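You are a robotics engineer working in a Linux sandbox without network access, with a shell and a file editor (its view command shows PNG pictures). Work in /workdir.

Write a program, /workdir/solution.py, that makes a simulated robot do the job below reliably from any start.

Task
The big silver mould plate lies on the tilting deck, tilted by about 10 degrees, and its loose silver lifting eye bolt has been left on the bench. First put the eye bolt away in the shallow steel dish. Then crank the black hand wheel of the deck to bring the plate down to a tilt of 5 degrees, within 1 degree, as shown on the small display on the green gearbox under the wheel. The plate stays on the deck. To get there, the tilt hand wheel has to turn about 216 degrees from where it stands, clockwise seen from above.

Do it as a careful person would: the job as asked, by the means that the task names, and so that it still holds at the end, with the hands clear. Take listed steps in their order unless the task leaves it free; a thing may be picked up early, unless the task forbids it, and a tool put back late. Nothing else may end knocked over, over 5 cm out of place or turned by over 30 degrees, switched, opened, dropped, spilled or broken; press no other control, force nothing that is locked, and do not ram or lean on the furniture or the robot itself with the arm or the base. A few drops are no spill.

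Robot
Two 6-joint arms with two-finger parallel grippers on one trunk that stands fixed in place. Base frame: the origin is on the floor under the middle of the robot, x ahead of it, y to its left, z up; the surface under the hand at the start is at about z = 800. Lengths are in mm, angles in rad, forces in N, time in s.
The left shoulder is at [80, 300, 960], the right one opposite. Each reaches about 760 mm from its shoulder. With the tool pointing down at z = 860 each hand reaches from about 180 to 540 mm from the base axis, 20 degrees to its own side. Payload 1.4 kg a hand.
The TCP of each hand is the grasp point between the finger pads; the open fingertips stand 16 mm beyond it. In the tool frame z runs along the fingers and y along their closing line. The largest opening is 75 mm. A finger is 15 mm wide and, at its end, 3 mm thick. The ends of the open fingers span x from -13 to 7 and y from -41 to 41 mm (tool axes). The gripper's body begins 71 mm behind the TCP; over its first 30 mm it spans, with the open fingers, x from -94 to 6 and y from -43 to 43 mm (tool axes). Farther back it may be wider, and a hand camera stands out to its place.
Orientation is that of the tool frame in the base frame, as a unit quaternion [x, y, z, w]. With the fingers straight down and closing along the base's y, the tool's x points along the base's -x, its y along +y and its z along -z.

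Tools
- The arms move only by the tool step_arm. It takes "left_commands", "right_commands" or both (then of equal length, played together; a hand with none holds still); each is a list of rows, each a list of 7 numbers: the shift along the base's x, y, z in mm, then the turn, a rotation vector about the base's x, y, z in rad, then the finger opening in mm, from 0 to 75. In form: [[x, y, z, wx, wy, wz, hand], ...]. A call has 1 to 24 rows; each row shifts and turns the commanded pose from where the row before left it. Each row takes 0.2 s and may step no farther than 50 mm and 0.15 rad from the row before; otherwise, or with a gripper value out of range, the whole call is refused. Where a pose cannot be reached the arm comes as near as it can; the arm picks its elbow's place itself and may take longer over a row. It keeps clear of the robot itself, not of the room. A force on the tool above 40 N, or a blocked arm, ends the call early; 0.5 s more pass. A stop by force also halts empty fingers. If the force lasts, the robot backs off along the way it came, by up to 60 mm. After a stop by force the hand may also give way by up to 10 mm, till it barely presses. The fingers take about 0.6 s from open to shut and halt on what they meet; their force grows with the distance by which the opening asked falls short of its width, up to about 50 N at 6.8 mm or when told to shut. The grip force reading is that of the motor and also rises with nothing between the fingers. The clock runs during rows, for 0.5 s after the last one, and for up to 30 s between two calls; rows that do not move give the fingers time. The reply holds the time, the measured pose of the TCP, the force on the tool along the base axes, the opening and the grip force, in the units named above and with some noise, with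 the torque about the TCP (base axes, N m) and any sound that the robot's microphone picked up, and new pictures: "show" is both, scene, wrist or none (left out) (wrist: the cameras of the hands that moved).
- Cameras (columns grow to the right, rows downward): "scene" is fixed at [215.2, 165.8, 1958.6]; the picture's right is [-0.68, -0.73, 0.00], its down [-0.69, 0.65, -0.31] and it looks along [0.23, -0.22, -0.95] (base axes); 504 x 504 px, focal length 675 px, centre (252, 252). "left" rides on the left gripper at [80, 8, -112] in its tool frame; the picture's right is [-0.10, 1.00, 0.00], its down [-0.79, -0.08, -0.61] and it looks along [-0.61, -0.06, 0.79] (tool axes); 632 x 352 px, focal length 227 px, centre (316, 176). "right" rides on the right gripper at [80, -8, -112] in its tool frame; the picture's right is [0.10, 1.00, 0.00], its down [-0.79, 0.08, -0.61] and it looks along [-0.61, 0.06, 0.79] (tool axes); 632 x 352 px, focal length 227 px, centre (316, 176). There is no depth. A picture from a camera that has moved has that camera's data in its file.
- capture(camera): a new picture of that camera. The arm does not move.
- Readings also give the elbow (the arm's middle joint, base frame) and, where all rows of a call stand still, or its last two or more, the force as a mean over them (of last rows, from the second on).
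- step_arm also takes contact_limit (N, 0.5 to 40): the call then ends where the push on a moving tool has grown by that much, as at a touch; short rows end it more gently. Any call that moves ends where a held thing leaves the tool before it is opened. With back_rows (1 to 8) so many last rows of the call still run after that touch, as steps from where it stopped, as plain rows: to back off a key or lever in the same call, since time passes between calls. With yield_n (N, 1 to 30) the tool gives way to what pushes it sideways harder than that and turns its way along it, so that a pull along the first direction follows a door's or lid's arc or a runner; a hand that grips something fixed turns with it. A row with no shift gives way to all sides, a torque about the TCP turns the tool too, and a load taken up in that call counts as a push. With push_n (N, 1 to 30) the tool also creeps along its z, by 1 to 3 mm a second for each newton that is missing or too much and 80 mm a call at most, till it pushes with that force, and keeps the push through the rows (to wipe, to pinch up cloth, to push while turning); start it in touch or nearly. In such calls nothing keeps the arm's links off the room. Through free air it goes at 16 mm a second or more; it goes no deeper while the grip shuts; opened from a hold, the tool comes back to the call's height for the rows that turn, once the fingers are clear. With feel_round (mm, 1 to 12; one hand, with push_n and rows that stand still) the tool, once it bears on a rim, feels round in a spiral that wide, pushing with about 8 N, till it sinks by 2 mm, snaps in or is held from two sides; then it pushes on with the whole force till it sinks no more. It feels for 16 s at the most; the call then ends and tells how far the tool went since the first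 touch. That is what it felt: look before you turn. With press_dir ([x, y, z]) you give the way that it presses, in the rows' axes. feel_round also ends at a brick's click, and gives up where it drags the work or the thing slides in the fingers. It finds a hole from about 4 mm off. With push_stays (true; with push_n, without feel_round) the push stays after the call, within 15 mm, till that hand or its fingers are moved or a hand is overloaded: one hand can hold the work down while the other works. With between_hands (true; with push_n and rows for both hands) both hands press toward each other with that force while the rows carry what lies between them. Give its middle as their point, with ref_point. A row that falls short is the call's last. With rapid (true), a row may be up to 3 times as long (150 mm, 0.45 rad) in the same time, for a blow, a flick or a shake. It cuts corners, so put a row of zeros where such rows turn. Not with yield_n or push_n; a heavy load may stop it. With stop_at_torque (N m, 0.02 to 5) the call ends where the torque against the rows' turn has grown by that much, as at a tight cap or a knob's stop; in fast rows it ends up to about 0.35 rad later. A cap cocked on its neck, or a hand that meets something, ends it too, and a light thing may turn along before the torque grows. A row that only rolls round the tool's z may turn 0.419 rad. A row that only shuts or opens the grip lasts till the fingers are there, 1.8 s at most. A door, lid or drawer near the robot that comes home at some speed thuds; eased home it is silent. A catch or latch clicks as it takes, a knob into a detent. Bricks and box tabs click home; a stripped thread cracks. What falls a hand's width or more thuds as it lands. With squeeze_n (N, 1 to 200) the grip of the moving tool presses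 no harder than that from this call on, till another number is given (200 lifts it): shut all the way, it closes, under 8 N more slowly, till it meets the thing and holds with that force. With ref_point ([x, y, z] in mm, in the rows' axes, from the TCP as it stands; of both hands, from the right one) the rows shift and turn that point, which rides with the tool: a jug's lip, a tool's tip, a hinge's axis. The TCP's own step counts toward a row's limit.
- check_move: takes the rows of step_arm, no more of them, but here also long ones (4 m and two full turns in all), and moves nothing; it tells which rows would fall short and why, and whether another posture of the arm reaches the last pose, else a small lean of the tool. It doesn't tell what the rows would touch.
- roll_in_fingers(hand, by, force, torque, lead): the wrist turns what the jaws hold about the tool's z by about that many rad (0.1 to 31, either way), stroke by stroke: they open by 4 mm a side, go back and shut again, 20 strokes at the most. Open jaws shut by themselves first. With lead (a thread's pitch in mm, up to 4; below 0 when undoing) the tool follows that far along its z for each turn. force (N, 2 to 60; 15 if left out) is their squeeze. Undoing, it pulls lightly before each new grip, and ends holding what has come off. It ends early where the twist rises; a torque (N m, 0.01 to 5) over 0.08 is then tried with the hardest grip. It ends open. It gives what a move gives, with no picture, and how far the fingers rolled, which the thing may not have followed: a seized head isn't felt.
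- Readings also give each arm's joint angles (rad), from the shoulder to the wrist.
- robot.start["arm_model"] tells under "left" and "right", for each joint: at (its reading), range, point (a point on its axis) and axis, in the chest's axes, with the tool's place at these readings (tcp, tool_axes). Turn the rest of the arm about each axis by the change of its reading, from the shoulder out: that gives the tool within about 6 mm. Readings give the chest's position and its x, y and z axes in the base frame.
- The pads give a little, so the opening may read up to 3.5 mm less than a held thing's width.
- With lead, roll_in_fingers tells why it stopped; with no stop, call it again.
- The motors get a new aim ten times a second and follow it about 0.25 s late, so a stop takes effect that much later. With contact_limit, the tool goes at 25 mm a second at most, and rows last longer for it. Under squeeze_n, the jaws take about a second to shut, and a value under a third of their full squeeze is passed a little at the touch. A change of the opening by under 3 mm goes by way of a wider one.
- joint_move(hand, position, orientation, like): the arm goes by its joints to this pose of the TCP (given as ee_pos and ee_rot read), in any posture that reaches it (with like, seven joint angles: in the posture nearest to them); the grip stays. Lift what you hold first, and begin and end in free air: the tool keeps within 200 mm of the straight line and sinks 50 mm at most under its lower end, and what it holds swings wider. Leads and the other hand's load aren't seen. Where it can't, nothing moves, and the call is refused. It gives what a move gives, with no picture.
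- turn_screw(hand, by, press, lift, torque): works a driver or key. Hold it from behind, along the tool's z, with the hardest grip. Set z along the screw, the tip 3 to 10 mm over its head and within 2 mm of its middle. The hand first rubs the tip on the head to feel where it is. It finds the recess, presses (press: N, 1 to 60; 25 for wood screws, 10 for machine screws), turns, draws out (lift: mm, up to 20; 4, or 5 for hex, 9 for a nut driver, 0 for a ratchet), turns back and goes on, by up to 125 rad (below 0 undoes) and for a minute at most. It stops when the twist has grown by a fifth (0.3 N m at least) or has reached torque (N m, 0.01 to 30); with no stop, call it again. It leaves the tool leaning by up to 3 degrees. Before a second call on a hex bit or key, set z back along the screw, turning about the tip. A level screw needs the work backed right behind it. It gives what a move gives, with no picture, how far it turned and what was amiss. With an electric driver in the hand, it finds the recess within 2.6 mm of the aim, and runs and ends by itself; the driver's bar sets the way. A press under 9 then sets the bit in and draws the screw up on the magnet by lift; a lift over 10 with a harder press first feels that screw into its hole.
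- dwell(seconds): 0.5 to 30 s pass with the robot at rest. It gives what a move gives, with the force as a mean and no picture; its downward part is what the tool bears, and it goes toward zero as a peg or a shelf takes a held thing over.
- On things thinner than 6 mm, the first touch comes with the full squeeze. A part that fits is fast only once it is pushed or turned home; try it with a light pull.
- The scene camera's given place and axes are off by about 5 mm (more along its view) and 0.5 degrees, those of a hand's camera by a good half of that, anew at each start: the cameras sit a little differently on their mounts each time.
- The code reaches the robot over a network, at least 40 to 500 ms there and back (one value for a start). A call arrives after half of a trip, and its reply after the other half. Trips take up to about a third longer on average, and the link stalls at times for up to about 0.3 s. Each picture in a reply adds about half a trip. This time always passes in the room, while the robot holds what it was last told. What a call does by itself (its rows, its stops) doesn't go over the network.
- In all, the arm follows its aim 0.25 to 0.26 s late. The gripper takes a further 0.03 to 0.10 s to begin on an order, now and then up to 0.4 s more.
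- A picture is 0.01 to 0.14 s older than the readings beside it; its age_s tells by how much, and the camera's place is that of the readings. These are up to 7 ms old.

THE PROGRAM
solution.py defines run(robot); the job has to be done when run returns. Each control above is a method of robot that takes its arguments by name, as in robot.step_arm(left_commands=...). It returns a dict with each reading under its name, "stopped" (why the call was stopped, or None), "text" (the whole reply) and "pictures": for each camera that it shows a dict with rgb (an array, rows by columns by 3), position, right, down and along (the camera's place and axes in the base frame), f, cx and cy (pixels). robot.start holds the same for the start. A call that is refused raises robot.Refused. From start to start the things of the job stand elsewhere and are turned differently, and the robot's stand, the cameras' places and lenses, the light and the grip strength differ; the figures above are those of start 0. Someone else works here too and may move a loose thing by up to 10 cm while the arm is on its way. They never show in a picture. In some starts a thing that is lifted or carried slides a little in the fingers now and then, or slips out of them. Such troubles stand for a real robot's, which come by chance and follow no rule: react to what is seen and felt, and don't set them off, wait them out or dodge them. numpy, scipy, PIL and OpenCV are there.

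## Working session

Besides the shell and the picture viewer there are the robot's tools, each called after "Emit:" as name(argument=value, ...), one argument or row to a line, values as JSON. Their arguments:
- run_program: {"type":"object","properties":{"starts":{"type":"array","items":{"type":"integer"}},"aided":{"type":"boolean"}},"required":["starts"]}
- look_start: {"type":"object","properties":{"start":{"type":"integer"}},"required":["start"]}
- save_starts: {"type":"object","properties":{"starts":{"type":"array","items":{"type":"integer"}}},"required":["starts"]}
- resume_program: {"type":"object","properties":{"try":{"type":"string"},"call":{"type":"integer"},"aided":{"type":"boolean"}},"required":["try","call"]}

Start 0 reads:
clock: 0.0
left_ee_pos: [395.7, 303.0, 887.1]
left_ee_rot: [-0.001, 1.0, 0.003, -0.003]
left_wrist_force: [-0.3, -0.3, 0.3]
left_ft_torque: [0.04, 0.01, -0.04]
left_opening: 74.8
left_grip_force: 0.0
left_joint angles: [-0.005, 0.464, 0.0, 1.623, 1.059, 1.576, -0.005]
left_elbow: [197.2, 301.5, 1195.4]
right_ee_pos: [393.8, -300.6, 884.3]
right_ee_rot: [0.0, 1.0, 0.004, -0.007]
right_wrist_force: [0.1, 0.6, 0.7]
right_ft_torque: [0.0, 0.02, 0.01]
right_opening: 75.0
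right_grip_force: 0.0
right_joint angles: [-0.003, 0.469, 0.0, 1.628, 1.058, 1.564, -0.003]
right_elbow: [201.3, -300.6, 1195.9]
chest position: [0.2, -0.1, 959.9]
chest axes: [[1.0, 0.0, 0.0], [0.0, 1.0, 0.0], [0.0, 0.0, 1.0]]
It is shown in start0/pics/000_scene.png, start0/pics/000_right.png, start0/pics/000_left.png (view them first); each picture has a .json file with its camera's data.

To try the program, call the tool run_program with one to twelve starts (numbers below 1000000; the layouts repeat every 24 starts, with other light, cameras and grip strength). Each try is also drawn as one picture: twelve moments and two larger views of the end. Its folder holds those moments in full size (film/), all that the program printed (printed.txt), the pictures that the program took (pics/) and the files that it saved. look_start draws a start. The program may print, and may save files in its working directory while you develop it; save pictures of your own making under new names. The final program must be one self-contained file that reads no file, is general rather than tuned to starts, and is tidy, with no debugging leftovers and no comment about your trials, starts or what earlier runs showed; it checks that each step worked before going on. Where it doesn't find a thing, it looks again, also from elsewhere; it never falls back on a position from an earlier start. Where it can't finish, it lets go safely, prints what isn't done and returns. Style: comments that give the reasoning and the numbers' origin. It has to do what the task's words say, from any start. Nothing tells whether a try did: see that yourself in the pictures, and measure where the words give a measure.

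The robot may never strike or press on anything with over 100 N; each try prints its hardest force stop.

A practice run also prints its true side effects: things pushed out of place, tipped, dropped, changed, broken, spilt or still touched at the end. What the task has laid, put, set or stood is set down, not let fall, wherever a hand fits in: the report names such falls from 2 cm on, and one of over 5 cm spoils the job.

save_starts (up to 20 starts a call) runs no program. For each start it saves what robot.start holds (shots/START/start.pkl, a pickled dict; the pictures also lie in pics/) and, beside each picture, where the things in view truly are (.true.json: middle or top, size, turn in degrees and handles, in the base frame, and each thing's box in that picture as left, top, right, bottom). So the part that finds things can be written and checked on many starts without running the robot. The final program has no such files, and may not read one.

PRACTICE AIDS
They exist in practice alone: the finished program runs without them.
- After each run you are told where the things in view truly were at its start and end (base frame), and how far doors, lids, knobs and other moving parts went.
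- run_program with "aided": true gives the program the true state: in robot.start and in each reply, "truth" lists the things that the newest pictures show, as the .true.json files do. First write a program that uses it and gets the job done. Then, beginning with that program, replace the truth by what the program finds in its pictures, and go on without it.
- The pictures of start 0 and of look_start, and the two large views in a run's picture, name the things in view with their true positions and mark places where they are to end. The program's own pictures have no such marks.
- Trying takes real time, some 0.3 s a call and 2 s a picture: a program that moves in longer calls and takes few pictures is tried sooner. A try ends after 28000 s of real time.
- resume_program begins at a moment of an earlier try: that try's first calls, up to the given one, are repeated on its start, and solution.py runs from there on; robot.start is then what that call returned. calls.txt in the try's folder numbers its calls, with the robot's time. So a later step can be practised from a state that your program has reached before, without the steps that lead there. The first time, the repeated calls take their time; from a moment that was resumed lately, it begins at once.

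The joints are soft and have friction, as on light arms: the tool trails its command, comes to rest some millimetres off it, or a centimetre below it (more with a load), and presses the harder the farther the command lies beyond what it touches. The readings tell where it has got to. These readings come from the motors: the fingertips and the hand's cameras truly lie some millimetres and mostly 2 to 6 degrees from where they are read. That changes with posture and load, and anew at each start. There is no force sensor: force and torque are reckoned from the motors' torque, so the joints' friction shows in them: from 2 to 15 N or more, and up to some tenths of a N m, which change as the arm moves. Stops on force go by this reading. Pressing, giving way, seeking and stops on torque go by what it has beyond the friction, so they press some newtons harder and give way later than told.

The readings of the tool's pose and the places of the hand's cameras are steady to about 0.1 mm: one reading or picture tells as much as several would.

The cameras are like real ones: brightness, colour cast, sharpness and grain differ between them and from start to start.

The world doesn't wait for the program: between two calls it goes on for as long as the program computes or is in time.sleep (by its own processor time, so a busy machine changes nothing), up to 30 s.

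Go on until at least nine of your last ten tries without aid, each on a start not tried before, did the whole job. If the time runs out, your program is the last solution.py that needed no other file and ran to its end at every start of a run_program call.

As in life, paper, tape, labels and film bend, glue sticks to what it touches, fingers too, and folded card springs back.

```bash
cd /workdir; ls -laR . | head -50; cat start0/pics/*.json; nproc; python3 -c "import cv2, scipy, numpy, sys; print(cv2.__version__, scipy.__version__, numpy.__version__, sys.version)"
```

```text
.:
total 16
drwxr-xr-x  4 agent agent 4096 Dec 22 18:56 .
drwxr-xr-x 22 root  root  4096 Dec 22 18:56 ..
drwxr-xr-x  2 agent agent 4096 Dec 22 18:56 pics
drwxr-xr-x  3 agent agent 4096 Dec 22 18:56 start0

./pics:
total 8
drwxr-xr-x 2 agent agent 4096 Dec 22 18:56 .
drwxr-xr-x 4 agent agent 4096 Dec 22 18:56 ..

./start0:
total 12
drwxr-xr-x 3 agent agent 4096 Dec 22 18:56 .
drwxr-xr-x 4 agent agent 4096 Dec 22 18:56 ..
drwxr-xr-x 2 agent agent 4096 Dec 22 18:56 pics

./start0/pics:
total 796
drwxr-xr-x 2 agent agent   4096 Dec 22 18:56 .
drwxr-xr-x 3 agent agent   4096 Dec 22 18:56 ..
-rw-r--r-- 1 agent agent    194 Jan  1  1970 000_left.json
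-rw-r--r-- 1 agent agent 232192 Jan  1  1970 000_left.png
-rw-r--r-- 1 agent agent    196 Jan  1  1970 000_right.json
-rw-r--r-- 1 agent agent 233939 Jan  1  1970 000_right.png
-rw-r--r-- 1 agent agent    196 Jan  1  1970 000_scene.json
-rw-r--r-- 1 agent agent 321276 Jan  1  1970 000_scene.png
{"position": [316.0, 310.7, 997.3], "right": [0.095, 0.9955, 0.0043], "down": [0.7907, -0.078, 0.6073], "along": [0.6049, -0.0543, -0.7945], "f": 227.3, "cx": 316.0, "cy": 176.0, "age_s": 0.037}{"position": [314.5, -308.5, 996.3], "right": [-0.0988, 0.9951, 0.0087], "down": [0.7959, 0.0737, 0.6009], "along": [0.5973, 0.0662, -0.7992], "f": 227.3, "cx": 316.0, "cy": 176.0, "age_s": 0.052}{"position": [215.2, 165.8, 1958.6], "right": [-0.6844, -0.7291, 0.0], "down": [-0.692, 0.6497, -0.3148], "along": [0.2295, -0.2154, -0.9492], "f": 675.2, "cx": 252.0, "cy": 252.0, "age_s": 0.028}2
4.12.0 1.16.1 2.3.5 3.13.15 (main, Aug  5 2026, 12:25:43) [GCC 15.3.0]
```

View /workdir/start0/pics/000_scene.png

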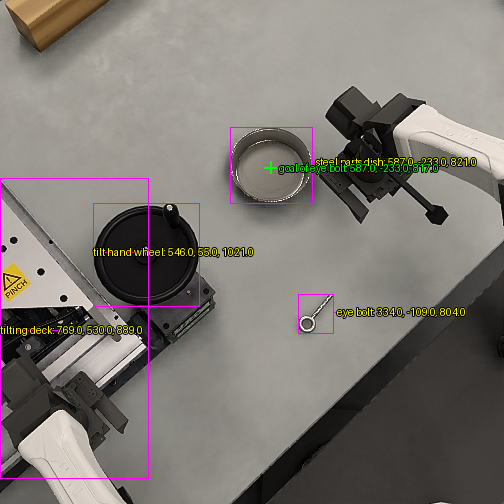

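View /workdir/start0/pics/000_right.png

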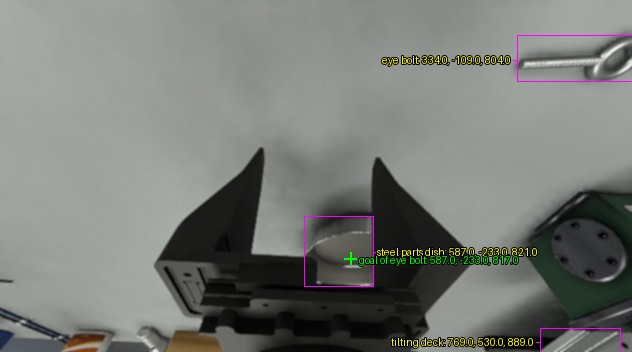

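View /workdir/start0/pics/000_left.png

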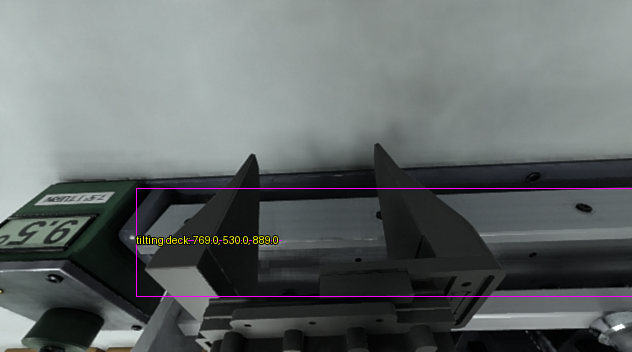

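Emit:
save_starts(
  starts=[0,1,2,3,4,5,6,7,8,9,10,11],
)

```text
shots/0: start.pkl, pics/000_scene.true.json, pics/000_right.true.json, pics/000_left.true.json
shots/1: start.pkl, pics/000_scene.true.json, pics/000_right.true.json, pics/000_left.true.json
shots/2: start.pkl, pics/000_scene.true.json, pics/000_right.true.json, pics/000_left.true.json
shots/3: start.pkl, pics/000_scene.true.json, pics/000_right.true.json, pics/000_left.true.json
shots/4: start.pkl, pics/000_scene.true.json, pics/000_right.true.json, pics/000_left.true.json
shots/5: start.pkl, pics/000_scene.true.json, pics/000_right.true.json, pics/000_left.true.json
shots/6: start.pkl, pics/000_scene.true.json, pics/000_right.true.json, pics/000_left.true.json
shots/7: start.pkl, pics/000_scene.true.json, pics/000_right.true.json, pics/000_left.true.json
shots/8: start.pkl, pics/000_scene.true.json, pics/000_right.true.json, pics/000_left.true.json
shots/9: start.pkl, pics/000_scene.true.json, pics/000_right.true.json, pics/000_left.true.json
shots/10: start.pkl, pics/000_scene.true.json, pics/000_right.true.json, pics/000_left.true.json
shots/11: start.pkl, pics/000_scene.true.json, pics/000_right.true.json, pics/000_left.true.json
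```

Emit:
save_starts(
  starts=[12,13,14,15,16,17,18,19,20,21,22,23],
)

```text
shots/12: start.pkl, pics/000_scene.true.json, pics/000_right.true.json, pics/000_left.true.json
shots/13: start.pkl, pics/000_scene.true.json, pics/000_right.true.json, pics/000_left.true.json
shots/14: start.pkl, pics/000_scene.true.json, pics/000_right.true.json, pics/000_left.true.json
shots/15: start.pkl, pics/000_scene.true.json, pics/000_right.true.json, pics/000_left.true.json
shots/16: start.pkl, pics/000_scene.true.json, pics/000_right.true.json, pics/000_left.true.json
shots/17: start.pkl, pics/000_scene.true.json, pics/000_right.true.json, pics/000_left.true.json
shots/18: start.pkl, pics/000_scene.true.json, pics/000_right.true.json, pics/000_left.true.json
shots/19: start.pkl, pics/000_scene.true.json, pics/000_right.true.json, pics/000_left.true.json
shots/20: start.pkl, pics/000_scene.true.json, pics/000_right.true.json, pics/000_left.true.json
shots/21: start.pkl, pics/000_scene.true.json, pics/000_right.true.json, pics/000_left.true.json
shots/22: start.pkl, pics/000_scene.true.json, pics/000_right.true.json, pics/000_left.true.json
shots/23: start.pkl, pics/000_scene.true.json, pics/000_right.true.json, pics/000_left.true.json
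```

```bash
cd /workdir; ls -R shots/0; cat shots/0/pics/*.true.json; python3 -c "
import pickle,pprint
s=pickle.load(open('shots/0/start.pkl','rb'))
for k,v in s.items():
    if k=='pictures':
        for c,p in v.items():
            print(c,{a:(b if a!='rgb' else b.shape) for a,b in p.items()})
    else: print(k, v)
"
```

```text
shots/0:
pics
start.pkl

shots/0/pics:
000_left.json
000_left.png
000_left.true.json
000_right.json
000_right.png
000_right.true.json
000_scene.json
000_scene.png
000_scene.true.json
{"time_s": 0.0, "things": [{"name": "eye bolt", "centre": [334.0, -109.0, 804.0], "size": [85.0, 32.0, 8.0], "yaw": -83.0, "tilt": 0, "foot_top_z": [800.0, 808.0]}, {"name": "steel parts dish", "centre": [587.0, -233.0, 821.0], "size": [150.0, 146.0, 42.0], "yaw": -14.0, "tilt": 0, "foot_top_z": [800.0, 842.0]}, {"name": "tilt hand wheel", "centre": [546.0, 55.0, 1021.0], "handles": [[551.0, 5.0, 1057.0]], "moves": "turns", "axis": [0.0, 0.0, 1.0], "pivot": [545.0, 65.0, 1002.0], "now": 455.7, "shut_open": [0.0, 2160.0]}, {"name": "tilting deck", "centre": [769.0, 530.0, 889.0], "moves": "turns", "axis": [0.0, -1.0, 0.0], "pivot": [500.0, 530.0, 837.0], "now": 9.5, "shut_open": [0.0, 45.0], "box": [136, 188, 632, 296]}]}{"time_s": 0.0, "things": [{"name": "eye bolt", "centre": [334.0, -109.0, 804.0], "size": [85.0, 32.0, 8.0], "yaw": -83.0, "tilt": 0, "foot_top_z": [800.0, 808.0], "box": [517, 35, 632, 81]}, {"name": "steel parts dish", "centre": [587.0, -233.0, 821.0], "size": [150.0, 146.0, 42.0], "yaw": -14.0, "tilt": 0, "foot_top_z": [800.0, 842.0], "box": [304, 216, 373, 286]}, {"name": "tilt hand wheel", "centre": [546.0, 55.0, 1021.0], "handles": [[551.0, 5.0, 1057.0]], "moves": "turns", "axis": [0.0, 0.0, 1.0], "pivot": [545.0, 65.0, 1002.0], "now": 455.7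, "shut_open": [0.0, 2160.0]}, {"name": "tilting deck", "centre": [769.0, 530.0, 889.0], "moves": "turns", "axis": [0.0, -1.0, 0.0], "pivot": [500.0, 530.0, 837.0], "now": 9.5, "shut_open": [0.0, 45.0], "box": [540, 328, 620, 352]}]}{"time_s": 0.0, "things": [{"name": "eye bolt", "centre": [334.0, -109.0, 804.0], "size": [85.0, 32.0, 8.0], "yaw": -83.0, "tilt": 0, "foot_top_z": [800.0, 808.0], "box": [298, 294, 333, 333]}, {"name": "steel parts dish", "centre": [587.0, -233.0, 821.0], "size": [150.0, 146.0, 42.0], "yaw": -14.0, "tilt": 0, "foot_top_z": [800.0, 842.0], "box": [230, 127, 312, 203]}, {"name": "tilt hand wheel", "centre": [546.0, 55.0, 1021.0], "handles": [[551.0, 5.0, 1057.0]], "moves": "turns", "axis": [0.0, 0.0, 1.0], "pivot": [545.0, 65.0, 1002.0], "now": 455.7, "shut_open": [0.0, 2160.0], "box": [93, 203, 199, 306]}, {"name": "tilting deck", "centre": [769.0, 530.0, 889.0], "moves": "turns", "axis": [0.0, -1.0, 0.0], "pivot": [500.0, 530.0, 837.0], "now": 9.5, "shut_open": [0.0, 45.0], "box": [0, 178, 148, 478]}]}stopped None
text clock: 0.0
left_ee_pos: [395.7, 303.0, 887.1]
left_ee_rot: [-0.001, 1.0, 0.003, -0.003]
left_wrist_force: [-0.3, -0.3, 0.3]
left_ft_torque: [0.04, 0.01, -0.04]
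left_opening: 74.8
left_grip_force: 0.0
left_joint angles: [-0.005, 0.464, 0.0, 1.623, 1.059, 1.576, -0.005]
left_elbow: [197.2, 301.5, 1195.4]
right_ee_pos: [393.8, -300.6, 884.3]
right_ee_rot: [0.0, 1.0, 0.004, -0.007]
right_wrist_force: [0.1, 0.6, 0.7]
right_ft_torque: [0.0, 0.02, 0.01]
right_opening: 75.0
right_grip_force: 0.0
right_joint angles: [-0.003, 0.469, 0.0, 1.628, 1.058, 1.564, -0.003]
right_elbow: [201.3, -300.6, 1195.9]
chest position: [0.2, -0.1, 959.9]
chest axes: [[1.0, 0.0, 0.0], [0.0, 1.0, 0.0], [0.0, 0.0, 1.0]]
clock 0.0
left_ee_pos [395.7, 303.0, 887.1]
left_ee_rot [-0.001, 1.0, 0.003, -0.003]
left_wrist_force [-0.3, -0.3, 0.3]
left_ft_torque [0.04, 0.01, -0.04]
left_opening 74.8
left_grip_force 0.0
left_joint angles [-0.005, 0.464, 0.0, 1.623, 1.059, 1.576, -0.005]
left_elbow [197.2, 301.5, 1195.4]
right_ee_pos [393.8, -300.6, 884.3]
right_ee_rot [0.0, 1.0, 0.004, -0.007]
right_wrist_force [0.1, 0.6, 0.7]
right_ft_torque [0.0, 0.02, 0.01]
right_opening 75.0
right_grip_force 0.0
right_joint angles [-0.003, 0.469, 0.0, 1.628, 1.058, 1.564, -0.003]
right_elbow [201.3, -300.6, 1195.9]
chest position [0.2, -0.1, 959.9]
chest axes [[1.0, 0.0, 0.0], [0.0, 1.0, 0.0], [0.0, 0.0, 1.0]]
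scene {'position': array([ 215.2,  165.8, 1958.6]), 'right': array([-0.6844, -0.7291,  0.    ]), 'down': array([-0.692 ,  0.6497, -0.3148]), 'along': array([ 0.2295, -0.2154, -0.9492]), 'f': 675.2, 'cx': 252.0, 'cy': 252.0, 'age_s': 0.028, 'rgb': (504, 504, 3)}
right {'position': array([ 314.5, -308.5,  996.3]), 'right': array([-0.0988,  0.9951,  0.0087]), 'down': array([0.7959, 0.0737, 0.6009]), 'along': array([ 0.5973,  0.0662, -0.7992]), 'f': 227.3, 'cx': 316.0, 'cy': 176.0, 'age_s': 0.052, 'rgb': (352, 632, 3)}
left {'position': array([316. , 310.7, 997.3]), 'right': array([0.095 , 0.9955, 0.0043]), 'down': array([ 0.7907, -0.078 ,  0.6073]), 'along': array([ 0.6049, -0.0543, -0.7945]), 'f': 227.3, 'cx': 316.0, 'cy': 176.0, 'age_s': 0.037, 'rgb': (352, 632, 3)}
arm_model {'left': {'at': [-0.00576, 0.46496, 0.0, 1.62263, 1.05959, 1.57551, -0.00436], 'range': [[-2.58309, 3.01942], [-1.53589, 2.05949], [0.0, 0.0], [0.03491, 3.05433], [-1.53589, 1.53589], [0.03491, 3.10669], [-2.05949, 2.05949]], 'point': [[60.0, 300.0, -40.9], [80.0, 300.1, 0.0], [80.0, 300.1, 0.0], [198.4, 300.8, 236.0], [441.0, 302.1, 167.1], [480.1, 302.4, 92.9], [440.4, 302.3, 57.8]], 'axis': [[0.0, 0.0, -1.0], [-0.0057, 1.0, 0.0], [0.0, 0.0, 0.0], [-0.0057, 1.0, 0.0], [-0.0057, 1.0, 0.0], [1.0, 0.0057, -0.0054], [0.0054, -0.0047, 1.0]], 'slides': [False, False, False, False, False, False, False], 'tcp': [395.7, 302.9, -72.9], 'tool_axes': [[-1.0, -0.0013, 0.0054], [-0.0013, 1.0, 0.0047], [-0.0054, 0.0047, -1.0]]}, 'right': {'at': [-0.00436, 0.46897, 0.0, 1.62926, 1.05802, 1.56382, -0.00419], 'range': [[-2.58309, 3.01942], [-1.53589, 2.05949], [0.0, 0.0], [0.03491, 3.05433], [-1.53589, 1.53589], [0.03491, 3.10669], [-2.05949, 2.05949]], 'point': [[60.0, -300.0, -40.9], [80.0, -300.1, 0.0], [80.0, -300.1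, 0.0], [199.3, -300.6, 235.5], [441.2, -301.6, 164.1], [479.6, -301.8, 89.5], [439.6, -301.4, 54.8]], 'axis': [[0.0, 0.0, 1.0], [0.0043, 1.0, 0.0], [0.0, 0.0, 0.0], [0.0043, 1.0, 0.0], [0.0043, 1.0, 0.0], [-0.9999, 0.0043, 0.0146], [-0.0146, 0.0071, -0.9999]], 'slides': [False, False, False, False, False, False, False], 'tcp': [393.7, -300.5, -75.6], 'tool_axes': [[-0.9999, 0.0, 0.0146], [0.0001, 1.0, 0.0071], [-0.0146, 0.0071, -0.9999]]}}
```

```bash
cd /workdir; mkdir -p dev view; cat > dev/overview.py <<'E'
import pickle, json, numpy as np, cv2
from PIL import Image
S=[pickle.load(open(f'shots/{i}/start.pkl','rb')) for i in range(24)]
for i,s in enumerate(S):
    t=json.load(open(f'shots/{i}/pics/000_scene.true.json'))['things']
    print(i, 'L',s['left_ee_pos'],'R',s['right_ee_pos'], 'cam',s['scene']['position'], s['scene']['along'], s['scene']['f'], s['chest position'])
    for x in t:
        print('    ',{k:v for k,v in x.items() if k not in('box','moves','shut_open')})
for k in range(4):
    im=np.vstack([np.hstack([S[k*6+r*3+c]['scene']['rgb'] for c in range(3)]) for r in range(2)])
    Image.fromarray(im).save(f'view/scene{k}.png')
E
python3 dev/overview.py
```

```text
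Traceback (most recent call last):
  File "/workdir/dev/overview.py", line 6, in <module>
    print(i, 'L',s['left_ee_pos'],'R',s['right_ee_pos'], 'cam',s['scene']['position'], s['scene']['along'], s['scene']['f'], s['chest position'])
                                                               ~^^^^^^^^^
KeyError: 'scene'
```

```bash
cd /workdir; sed -i "s/s\['scene'\]/s['pictures']['scene']/g; s/\]\['scene'\]\['rgb'\] for/]['pictures']['scene']['rgb'] for/" dev/overview.py; sed -i "s/\['pictures'\]\['pictures'\]/['pictures']/g" dev/overview.py; python3 dev/overview.py
```

```text
0 L [395.7, 303.0, 887.1] R [393.8, -300.6, 884.3] cam [ 215.2  165.8 1958.6] [ 0.2295 -0.2154 -0.9492] 675.2 [0.2, -0.1, 959.9]
     {'name': 'eye bolt', 'centre': [334.0, -109.0, 804.0], 'size': [85.0, 32.0, 8.0], 'yaw': -83.0, 'tilt': 0, 'foot_top_z': [800.0, 808.0]}
     {'name': 'steel parts dish', 'centre': [587.0, -233.0, 821.0], 'size': [150.0, 146.0, 42.0], 'yaw': -14.0, 'tilt': 0, 'foot_top_z': [800.0, 842.0]}
     {'name': 'tilt hand wheel', 'centre': [546.0, 55.0, 1021.0], 'handles': [[551.0, 5.0, 1057.0]], 'axis': [0.0, 0.0, 1.0], 'pivot': [545.0, 65.0, 1002.0], 'now': 455.7}
     {'name': 'tilting deck', 'centre': [769.0, 530.0, 889.0], 'axis': [0.0, -1.0, 0.0], 'pivot': [500.0, 530.0, 837.0], 'now': 9.5}
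1 L [398.2, 299.3, 885.5] R [397.3, -297.9, 884.6] cam [  77.7   75.3 2252.3] [ 0.3133 -0.0809 -0.9462] 692.4 [0.1, -0.0, 960.0]
     {'name': 'eye bolt', 'centre': [459.0, -53.0, 804.0], 'size': [85.0, 32.0, 8.0], 'yaw': 143.0, 'tilt': 0, 'foot_top_z': [800.0, 808.0]}
     {'name': 'steel parts dish', 'centre': [564.0, -268.0, 821.0], 'size': [150.0, 146.0, 42.0], 'yaw': -161.0, 'tilt': 0, 'foot_top_z': [800.0, 842.0]}
     {'name': 'tilt hand wheel', 'centre': [596.0, 55.0, 1021.0], 'handles': [[601.0, 5.0, 1057.0]], 'axis': [0.0, 0.0, 1.0], 'pivot': [595.0, 65.0, 1002.0], 'now': 455.7}
2 L [397.7, 300.7, 885.6] R [397.0, -300.6, 884.4] cam [ 171.3 -141.5 1867. ] [ 0.2878  0.1624 -0.9438] 449.4 [-0.1, 0.2, 960.1]
     {'name': 'eye bolt', 'centre': [326.0, -104.0, 804.0], 'size': [85.0, 32.0, 8.0], 'yaw': 1.0, 'tilt': 0, 'foot_top_z': [800.0, 808.0]}
     {'name': 'steel parts dish', 'centre': [556.0, -65.0, 821.0], 'size': [150.0, 146.0, 42.0], 'yaw': 79.0, 'tilt': 0, 'foot_top_z': [800.0, 842.0]}
     {'name': 'tilt hand wheel', 'centre': [596.0, 55.0, 1021.0], 'handles': [[601.0, 5.0, 1057.0]], 'axis': [0.0, 0.0, 1.0], 'pivot': [595.0, 65.0, 1002.0], 'now': 455.7}
3 L [397.8, 300.2, 884.9] R [396.5, -300.2, 884.1] cam [  94.4  247.2 1873.1] [ 0.3324 -0.2319 -0.9142] 638.5 [0.1, 0.0, 960.0]
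     {'name': 'eye bolt', 'centre': [273.0, 19.0, 804.0], 'size': [85.0, 32.0, 8.0], 'yaw': 146.0, 'tilt': 0, 'foot_top_z': [800.0, 808.0]}
     {'name': 'steel parts dish', 'centre': [573.0, -127.0, 821.0], 'size': [150.0, 146.0, 42.0], 'yaw': 78.0, 'tilt': 0, 'foot_top_z': [800.0, 842.0]}
     {'name': 'tilt hand wheel', 'centre': [546.0, 105.0, 1021.0], 'handles': [[551.0, 55.0, 1057.0]], 'axis': [0.0, 0.0, 1.0], 'pivot': [545.0, 115.0, 1002.0], 'now': 455.7}
4 L [397.9, 299.8, 885.8] R [397.1, -299.8, 884.3] cam [  56.3   61.4 1838.6] [ 0.3871 -0.0631 -0.9199] 520.2 [-0.0, 0.0, 960.1]
     {'name': 'eye bolt', 'centre': [329.0, -8.0, 804.0], 'size': [85.0, 32.0, 8.0], 'yaw': 30.0, 'tilt': 0, 'foot_top_z': [800.0, 808.0]}
     {'name': 'steel parts dish', 'centre': [396.0, -162.0, 821.0], 'size': [150.0, 146.0, 42.0], 'yaw': -86.0, 'tilt': 0, 'foot_top_z': [800.0, 842.0]}
     {'name': 'tilt hand wheel', 'centre': [546.0, 55.0, 1021.0], 'handles': [[551.0, 5.0, 1057.0]], 'axis': [0.0, 0.0, 1.0], 'pivot': [545.0, 65.0, 1002.0], 'now': 455.7}
     {'name': 'tilting deck', 'centre': [769.0, 530.0, 889.0], 'axis': [0.0, -1.0, 0.0], 'pivot': [500.0, 530.0, 837.0], 'now': 9.5}
5 L [397.9, 299.9, 885.8] R [398.2, -302.7, 884.4] cam [ 237.8 -160.1 1902.6] [ 0.1207  0.2589 -0.9583] 549.3 [-0.1, -0.0, 959.9]
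     {'name': 'eye bolt', 'centre': [266.0, 21.0, 804.0], 'size': [85.0, 32.0, 8.0], 'yaw': -127.0, 'tilt': 0, 'foot_top_z': [800.0, 808.0]}
     {'name': 'steel parts dish', 'centre': [438.0, -22.0, 821.0], 'size': [150.0, 146.0, 42.0], 'yaw': -13.0, 'tilt': 0, 'foot_top_z': [800.0, 842.0]}
     {'name': 'tilt hand wheel', 'centre': [546.0, 105.0, 1021.0], 'handles': [[551.0, 55.0, 1057.0]], 'axis': [0.0, 0.0, 1.0], 'pivot': [545.0, 115.0, 1002.0], 'now': 455.7}
6 L [399.4, 303.3, 885.0] R [397.0, -302.6, 883.2] cam [ 186.4 -141.  1896.8] [ 0.2549  0.155  -0.9545] 453.2 [-0.1, 0.1, 959.9]
     {'name': 'eye bolt', 'centre': [282.0, -63.0, 804.0], 'size': [85.0, 32.0, 8.0], 'yaw': -4.0, 'tilt': 0, 'foot_top_z': [800.0, 808.0]}
     {'name': 'steel parts dish', 'centre': [425.0, -65.0, 821.0], 'size': [150.0, 146.0, 42.0], 'yaw': 95.0, 'tilt': 0, 'foot_top_z': [800.0, 842.0]}
     {'name': 'tilt hand wheel', 'centre': [596.0, 55.0, 1021.0], 'handles': [[601.0, 5.0, 1057.0]], 'axis': [0.0, 0.0, 1.0], 'pivot': [595.0, 65.0, 1002.0], 'now': 455.7}
7 L [397.4, 297.4, 886.5] R [398.1, -300.0, 885.5] cam [ 275.1   32.4 2309.7] [ 0.0992 -0.0259 -0.9947] 692.4 [0.0, 0.1, 960.1]
     {'name': 'eye bolt', 'centre': [354.0, -32.0, 804.0], 'size': [85.0, 32.0, 8.0], 'yaw': -74.0, 'tilt': 0, 'foot_top_z': [800.0, 808.0]}
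     {'name': 'steel parts dish', 'centre': [534.0, -201.0, 821.0], 'size': [150.0, 146.0, 42.0], 'yaw': 120.0, 'tilt': 0, 'foot_top_z': [800.0, 842.0]}
     {'name': 'tilt hand wheel', 'centre': [596.0, 55.0, 1021.0], 'handles': [[601.0, 5.0, 1057.0]], 'axis': [0.0, 0.0, 1.0], 'pivot': [595.0, 65.0, 1002.0], 'now': 455.7}
8 L [398.6, 299.6, 885.8] R [398.0, -302.8, 884.3] cam [ 286.7  -99.5 1897. ] [ 0.1876  0.1261 -0.9741] 511.2 [-0.0, 0.0, 960.0]
     {'name': 'eye bolt', 'centre': [346.0, -24.0, 804.0], 'size': [85.0, 32.0, 8.0], 'yaw': 90.0, 'tilt': 0, 'foot_top_z': [800.0, 808.0]}
     {'name': 'steel parts dish', 'centre': [556.0, -80.0, 821.0], 'size': [150.0, 146.0, 42.0], 'yaw': 129.0, 'tilt': 0, 'foot_top_z': [800.0, 842.0]}
     {'name': 'tilt hand wheel', 'centre': [596.0, 55.0, 1021.0], 'handles': [[601.0, 5.0, 1057.0]], 'axis': [0.0, 0.0, 1.0], 'pivot': [595.0, 65.0, 1002.0], 'now': 455.7}
9 L [394.0, 299.4, 890.7] R [398.3, -300.2, 884.5] cam [  89.5  -59.  1926. ] [ 0.3336  0.0587 -0.9409] 483.5 [0.1, 0.0, 959.8]
     {'name': 'eye bolt', 'centre': [283.0, -70.0, 804.0], 'size': [85.0, 32.0, 8.0], 'yaw': -164.0, 'tilt': 0, 'foot_top_z': [800.0, 808.0]}
     {'name': 'steel parts dish', 'centre': [563.0, -183.0, 821.0], 'size': [150.0, 146.0, 42.0], 'yaw': -171.0, 'tilt': 0, 'foot_top_z': [800.0, 842.0]}
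     {'name': 'tilt hand wheel', 'centre': [596.0, 55.0, 1021.0], 'handles': [[601.0, 5.0, 1057.0]], 'axis': [0.0, 0.0, 1.0], 'pivot': [595.0, 65.0, 1002.0], 'now': 455.7}
10 L [397.7, 297.9, 885.4] R [398.2, -298.8, 884.2] cam [ 206.7  318.9 1870.9] [ 0.1977 -0.4575 -0.8669] 568.6 [0.1, -0.0, 959.8]
     {'name': 'eye bolt', 'centre': [282.0, -114.0, 804.0], 'size': [85.0, 32.0, 8.0], 'yaw': -162.0, 'tilt': 0, 'foot_top_z': [800.0, 808.0]}
     {'name': 'steel parts dish', 'centre': [458.0, -195.0, 821.0], 'size': [150.0, 146.0, 42.0], 'yaw': -76.0, 'tilt': 0, 'foot_top_z': [800.0, 842.0]}
     {'name': 'tilt hand wheel', 'centre': [546.0, 5.0, 1021.0], 'handles': [[551.0, -45.0, 1057.0]], 'axis': [0.0, 0.0, 1.0], 'pivot': [545.0, 15.0, 1002.0], 'now': 455.7}
     {'name': 'tilting deck', 'centre': [769.0, 480.0, 889.0], 'axis': [0.0, -1.0, 0.0], 'pivot': [500.0, 480.0, 837.0], 'now': 9.5}
     {'name': 'mould plate', 'centre': [775.0, 484.0, 993.0], 'size': [728.0, 560.0, 190.0], 'yaw': -90.0, 'tilt': 9, 'foot_top_z': [854.0, 1133.0], 'handles': [[529.0, 380.0, 918.0], [1032.0, 580.0, 1002.0]]}
11 L [397.6, 298.0, 886.8] R [398.5, -300.2, 885.8] cam [ 272.9 -136.5 1888.3] [ 0.1948  0.1593 -0.9678] 474.7 [-0.2, -0.2, 959.9]
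     {'name': 'eye bolt', 'centre': [329.0, -96.0, 804.0], 'size': [85.0, 32.0, 8.0], 'yaw': 26.0, 'tilt': 0, 'foot_top_z': [800.0, 808.0]}
     {'name': 'steel parts dish', 'centre': [486.0, -135.0, 821.0], 'size': [150.0, 146.0, 42.0], 'yaw': -70.0, 'tilt': 0, 'foot_top_z': [800.0, 842.0]}
     {'name': 'tilt hand wheel', 'centre': [596.0, 55.0, 1021.0], 'handles': [[601.0, 5.0, 1057.0]], 'axis': [0.0, 0.0, 1.0], 'pivot': [595.0, 65.0, 1002.0], 'now': 455.7}
12 L [397.3, 297.9, 885.0] R [395.6, -298.0, 884.4] cam [ 146.3   35.5 1876.7] [ 0.295  -0.0383 -0.9547] 475.3 [-0.3, 0.0, 960.0]
     {'name': 'eye bolt', 'centre': [286.0, -110.0, 804.0], 'size': [85.0, 32.0, 8.0], 'yaw': -169.0, 'tilt': 0, 'foot_top_z': [800.0, 808.0]}
     {'name': 'steel parts dish', 'centre': [455.0, -107.0, 821.0], 'size': [150.0, 146.0, 42.0], 'yaw': 103.0, 'tilt': 0, 'foot_top_z': [800.0, 842.0]}
     {'name': 'tilt hand wheel', 'centre': [596.0, 5.0, 1021.0], 'handles': [[601.0, -45.0, 1057.0]], 'axis': [0.0, 0.0, 1.0], 'pivot': [595.0, 15.0, 1002.0], 'now': 455.7}
13 L [398.9, 302.0, 885.4] R [397.2, -297.5, 884.1] cam [ 292.4  -14.3 1986.8] [ 0.1358 -0.0172 -0.9906] 615.5 [-0.1, 0.0, 960.1]
     {'name': 'eye bolt', 'centre': [354.0, -190.0, 804.0], 'size': [85.0, 32.0, 8.0], 'yaw': -119.0, 'tilt': 0, 'foot_top_z': [800.0, 808.0]}
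     {'name': 'steel parts dish', 'centre': [520.0, -290.0, 821.0], 'size': [150.0, 146.0, 42.0], 'yaw': -133.0, 'tilt': 0, 'foot_top_z': [800.0, 842.0]}
     {'name': 'tilt hand wheel', 'centre': [596.0, 5.0, 1021.0], 'handles': [[601.0, -45.0, 1057.0]], 'axis': [0.0, 0.0, 1.0], 'pivot': [595.0, 15.0, 1002.0], 'now': 455.7}
14 L [398.9, 302.3, 885.4] R [397.1, -302.8, 884.5] cam [ 226.5   99.6 1949.8] [ 0.1857 -0.0253 -0.9823] 483.2 [-0.1, -0.1, 959.9]
     {'name': 'eye bolt', 'centre': [280.0, 60.0, 804.0], 'size': [85.0, 32.0, 8.0], 'yaw': -81.0, 'tilt': 0, 'foot_top_z': [800.0, 808.0]}
     {'name': 'steel parts dish', 'centre': [549.0, -151.0, 821.0], 'size': [150.0, 146.0, 42.0], 'yaw': 120.0, 'tilt': 0, 'foot_top_z': [800.0, 842.0]}
     {'name': 'tilt hand wheel', 'centre': [596.0, 105.0, 1021.0], 'handles': [[601.0, 55.0, 1057.0]], 'axis': [0.0, 0.0, 1.0], 'pivot': [595.0, 115.0, 1002.0], 'now': 455.7}
15 L [399.1, 299.2, 885.8] R [397.0, -300.3, 885.2] cam [ 409.5  177.1 1928.9] [-0.0633 -0.2206 -0.9733] 576.9 [-0.1, -0.2, 959.9]
     {'name': 'eye bolt', 'centre': [265.0, -78.0, 804.0], 'size': [85.0, 32.0, 8.0], 'yaw': -17.0, 'tilt': 0, 'foot_top_z': [800.0, 808.0]}
     {'name': 'steel parts dish', 'centre': [490.0, -159.0, 821.0], 'size': [150.0, 146.0, 42.0], 'yaw': -29.0, 'tilt': 0, 'foot_top_z': [800.0, 842.0]}
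     {'name': 'tilt hand wheel', 'centre': [546.0, 5.0, 1021.0], 'handles': [[551.0, -45.0, 1057.0]], 'axis': [0.0, 0.0, 1.0], 'pivot': [545.0, 15.0, 1002.0], 'now': 455.7}
     {'name': 'tilting deck', 'centre': [769.0, 480.0, 889.0], 'axis': [0.0, -1.0, 0.0], 'pivot': [500.0, 480.0, 837.0], 'now': 9.5}
     {'name': 'mould plate', 'centre': [775.0, 484.0, 993.0], 'size': [728.0, 560.0, 190.0], 'yaw': -90.0, 'tilt': 9, 'foot_top_z': [854.0, 1133.0], 'handles': [[529.0, 380.0, 918.0], [1032.0, 580.0, 1002.0]]}
16 L [397.6, 299.4, 885.3] R [397.6, -297.6, 884.5] cam [ 275.4    7.2 1931.7] [ 0.1361 -0.0065 -0.9907] 512.1 [0.1, -0.1, 959.9]
     {'name': 'eye bolt', 'centre': [301.0, -89.0, 804.0], 'size': [85.0, 32.0, 8.0], 'yaw': 113.0, 'tilt': 0, 'foot_top_z': [800.0, 808.0]}
     {'name': 'steel parts dish', 'centre': [460.0, -197.0, 821.0], 'size': [150.0, 146.0, 42.0], 'yaw': -25.0, 'tilt': 0, 'foot_top_z': [800.0, 842.0]}
     {'name': 'tilt hand wheel', 'centre': [596.0, 5.0, 1021.0], 'handles': [[601.0, -45.0, 1057.0]], 'axis': [0.0, 0.0, 1.0], 'pivot': [595.0, 15.0, 1002.0], 'now': 455.7}
17 L [396.6, 299.6, 885.3] R [397.1, -302.9, 884.4] cam [ 255.6 -281.3 1843.7] [ 0.1773  0.4102 -0.8946] 551.8 [-0.0, -0.0, 959.9]
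     {'name': 'eye bolt', 'centre': [385.0, 49.0, 804.0], 'size': [85.0, 32.0, 8.0], 'yaw': -64.0, 'tilt': 0, 'foot_top_z': [800.0, 808.0]}
     {'name': 'steel parts dish', 'centre': [399.0, -129.0, 821.0], 'size': [150.0, 146.0, 42.0], 'yaw': -107.0, 'tilt': 0, 'foot_top_z': [800.0, 842.0]}
     {'name': 'tilt hand wheel', 'centre': [596.0, 105.0, 1021.0], 'handles': [[601.0, 55.0, 1057.0]], 'axis': [0.0, 0.0, 1.0], 'pivot': [595.0, 115.0, 1002.0], 'now': 455.7}
18 L [399.0, 301.0, 886.2] R [397.7, -299.7, 885.6] cam [ 320.9   26.6 1889.6] [ 0.1208  0.0076 -0.9926] 565.5 [0.1, -0.2, 959.8]
     {'name': 'eye bolt', 'centre': [382.0, -160.0, 804.0], 'size': [85.0, 32.0, 8.0], 'yaw': 142.0, 'tilt': 0, 'foot_top_z': [800.0, 808.0]}
     {'name': 'steel parts dish', 'centre': [547.0, -115.0, 821.0], 'size': [150.0, 146.0, 42.0], 'yaw': -170.0, 'tilt': 0, 'foot_top_z': [800.0, 842.0]}
     {'name': 'tilt hand wheel', 'centre': [546.0, 5.0, 1021.0], 'handles': [[551.0, -45.0, 1057.0]], 'axis': [0.0, 0.0, 1.0], 'pivot': [545.0, 15.0, 1002.0], 'now': 455.7}
     {'name': 'tilting deck', 'centre': [769.0, 480.0, 889.0], 'axis': [0.0, -1.0, 0.0], 'pivot': [500.0, 480.0, 837.0], 'now': 9.5}
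     {'name': 'mould plate', 'centre': [775.0, 484.0, 993.0], 'size': [728.0, 560.0, 190.0], 'yaw': -90.0, 'tilt': 9, 'foot_top_z': [854.0, 1133.0], 'handles': [[529.0, 380.0, 918.0], [1032.0, 580.0, 1002.0]]}
19 L [397.6, 299.5, 886.2] R [398.6, -300.4, 885.0] cam [ 206.2 -142.5 1877.2] [ 0.2372  0.1581 -0.9585] 474.4 [0.1, -0.1, 959.9]
     {'name': 'eye bolt', 'centre': [340.0, -47.0, 804.0], 'size': [85.0, 32.0, 8.0], 'yaw': -4.0, 'tilt': 0, 'foot_top_z': [800.0, 808.0]}
     {'name': 'steel parts dish', 'centre': [380.0, -219.0, 821.0], 'size': [150.0, 146.0, 42.0], 'yaw': -18.0, 'tilt': 0, 'foot_top_z': [800.0, 842.0]}
     {'name': 'tilt hand wheel', 'centre': [596.0, 5.0, 1021.0], 'handles': [[601.0, -45.0, 1057.0]], 'axis': [0.0, 0.0, 1.0], 'pivot': [595.0, 15.0, 1002.0], 'now': 455.7}
20 L [398.8, 300.1, 886.2] R [397.2, -300.0, 885.4] cam [ 281.8   74.4 1898.3] [ 0.1568 -0.1389 -0.9778] 567.7 [0.0, 0.2, 959.9]
     {'name': 'eye bolt', 'centre': [281.0, -106.0, 804.0], 'size': [85.0, 32.0, 8.0], 'yaw': 118.0, 'tilt': 0, 'foot_top_z': [800.0, 808.0]}
     {'name': 'steel parts dish', 'centre': [429.0, -69.0, 821.0], 'size': [150.0, 146.0, 42.0], 'yaw': -161.0, 'tilt': 0, 'foot_top_z': [800.0, 842.0]}
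     {'name': 'tilt hand wheel', 'centre': [596.0, 5.0, 1021.0], 'handles': [[601.0, -45.0, 1057.0]], 'axis': [0.0, 0.0, 1.0], 'pivot': [595.0, 15.0, 1002.0], 'now': 455.7}
21 L [397.7, 297.4, 884.8] R [396.9, -300.7, 884.3] cam [ 279.3   76.5 1885.3] [ 0.1273 -0.0686 -0.9895] 546.2 [-0.2, -0.1, 960.0]
     {'name': 'eye bolt', 'centre': [353.0, 28.0, 804.0], 'size': [85.0, 32.0, 8.0], 'yaw': -156.0, 'tilt': 0, 'foot_top_z': [800.0, 808.0]}
     {'name': 'steel parts dish', 'centre': [362.0, -132.0, 821.0], 'size': [150.0, 146.0, 42.0], 'yaw': -50.0, 'tilt': 0, 'foot_top_z': [800.0, 842.0]}
     {'name': 'tilt hand wheel', 'centre': [546.0, 105.0, 1021.0], 'handles': [[551.0, 55.0, 1057.0]], 'axis': [0.0, 0.0, 1.0], 'pivot': [545.0, 115.0, 1002.0], 'now': 455.7}
22 L [399.4, 300.4, 885.1] R [397.1, -302.6, 884.5] cam [ 548.3  233.5 1925.8] [-0.1367 -0.3297 -0.9341] 596.3 [-0.1, 0.0, 960.0]
     {'name': 'eye bolt', 'centre': [340.0, -45.0, 804.0], 'size': [85.0, 32.0, 8.0], 'yaw': -140.0, 'tilt': 0, 'foot_top_z': [800.0, 808.0]}
     {'name': 'steel parts dish', 'centre': [548.0, -304.0, 821.0], 'size': [150.0, 146.0, 42.0], 'yaw': 81.0, 'tilt': 0, 'foot_top_z': [800.0, 842.0]}
     {'name': 'tilt hand wheel', 'centre': [646.0, 5.0, 1021.0], 'handles': [[651.0, -45.0, 1057.0]], 'axis': [0.0, 0.0, 1.0], 'pivot': [645.0, 15.0, 1002.0], 'now': 455.7}
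23 L [397.0, 301.1, 885.4] R [398.7, -300.7, 884.2] cam [ 258.7  -51.3 1970.4] [ 0.1607  0.0272 -0.9866] 570.5 [-0.0, -0.0, 959.9]
     {'name': 'eye bolt', 'centre': [330.0, -16.0, 804.0], 'size': [85.0, 32.0, 8.0], 'yaw': -118.0, 'tilt': 0, 'foot_top_z': [800.0, 808.0]}
     {'name': 'steel parts dish', 'centre': [522.0, -225.0, 821.0], 'size': [150.0, 146.0, 42.0], 'yaw': 142.0, 'tilt': 0, 'foot_top_z': [800.0, 842.0]}
     {'name': 'tilt hand wheel', 'centre': [546.0, 105.0, 1021.0], 'handles': [[551.0, 55.0, 1057.0]], 'axis': [0.0, 0.0, 1.0], 'pivot': [545.0, 115.0, 1002.0], 'now': 455.7}
```

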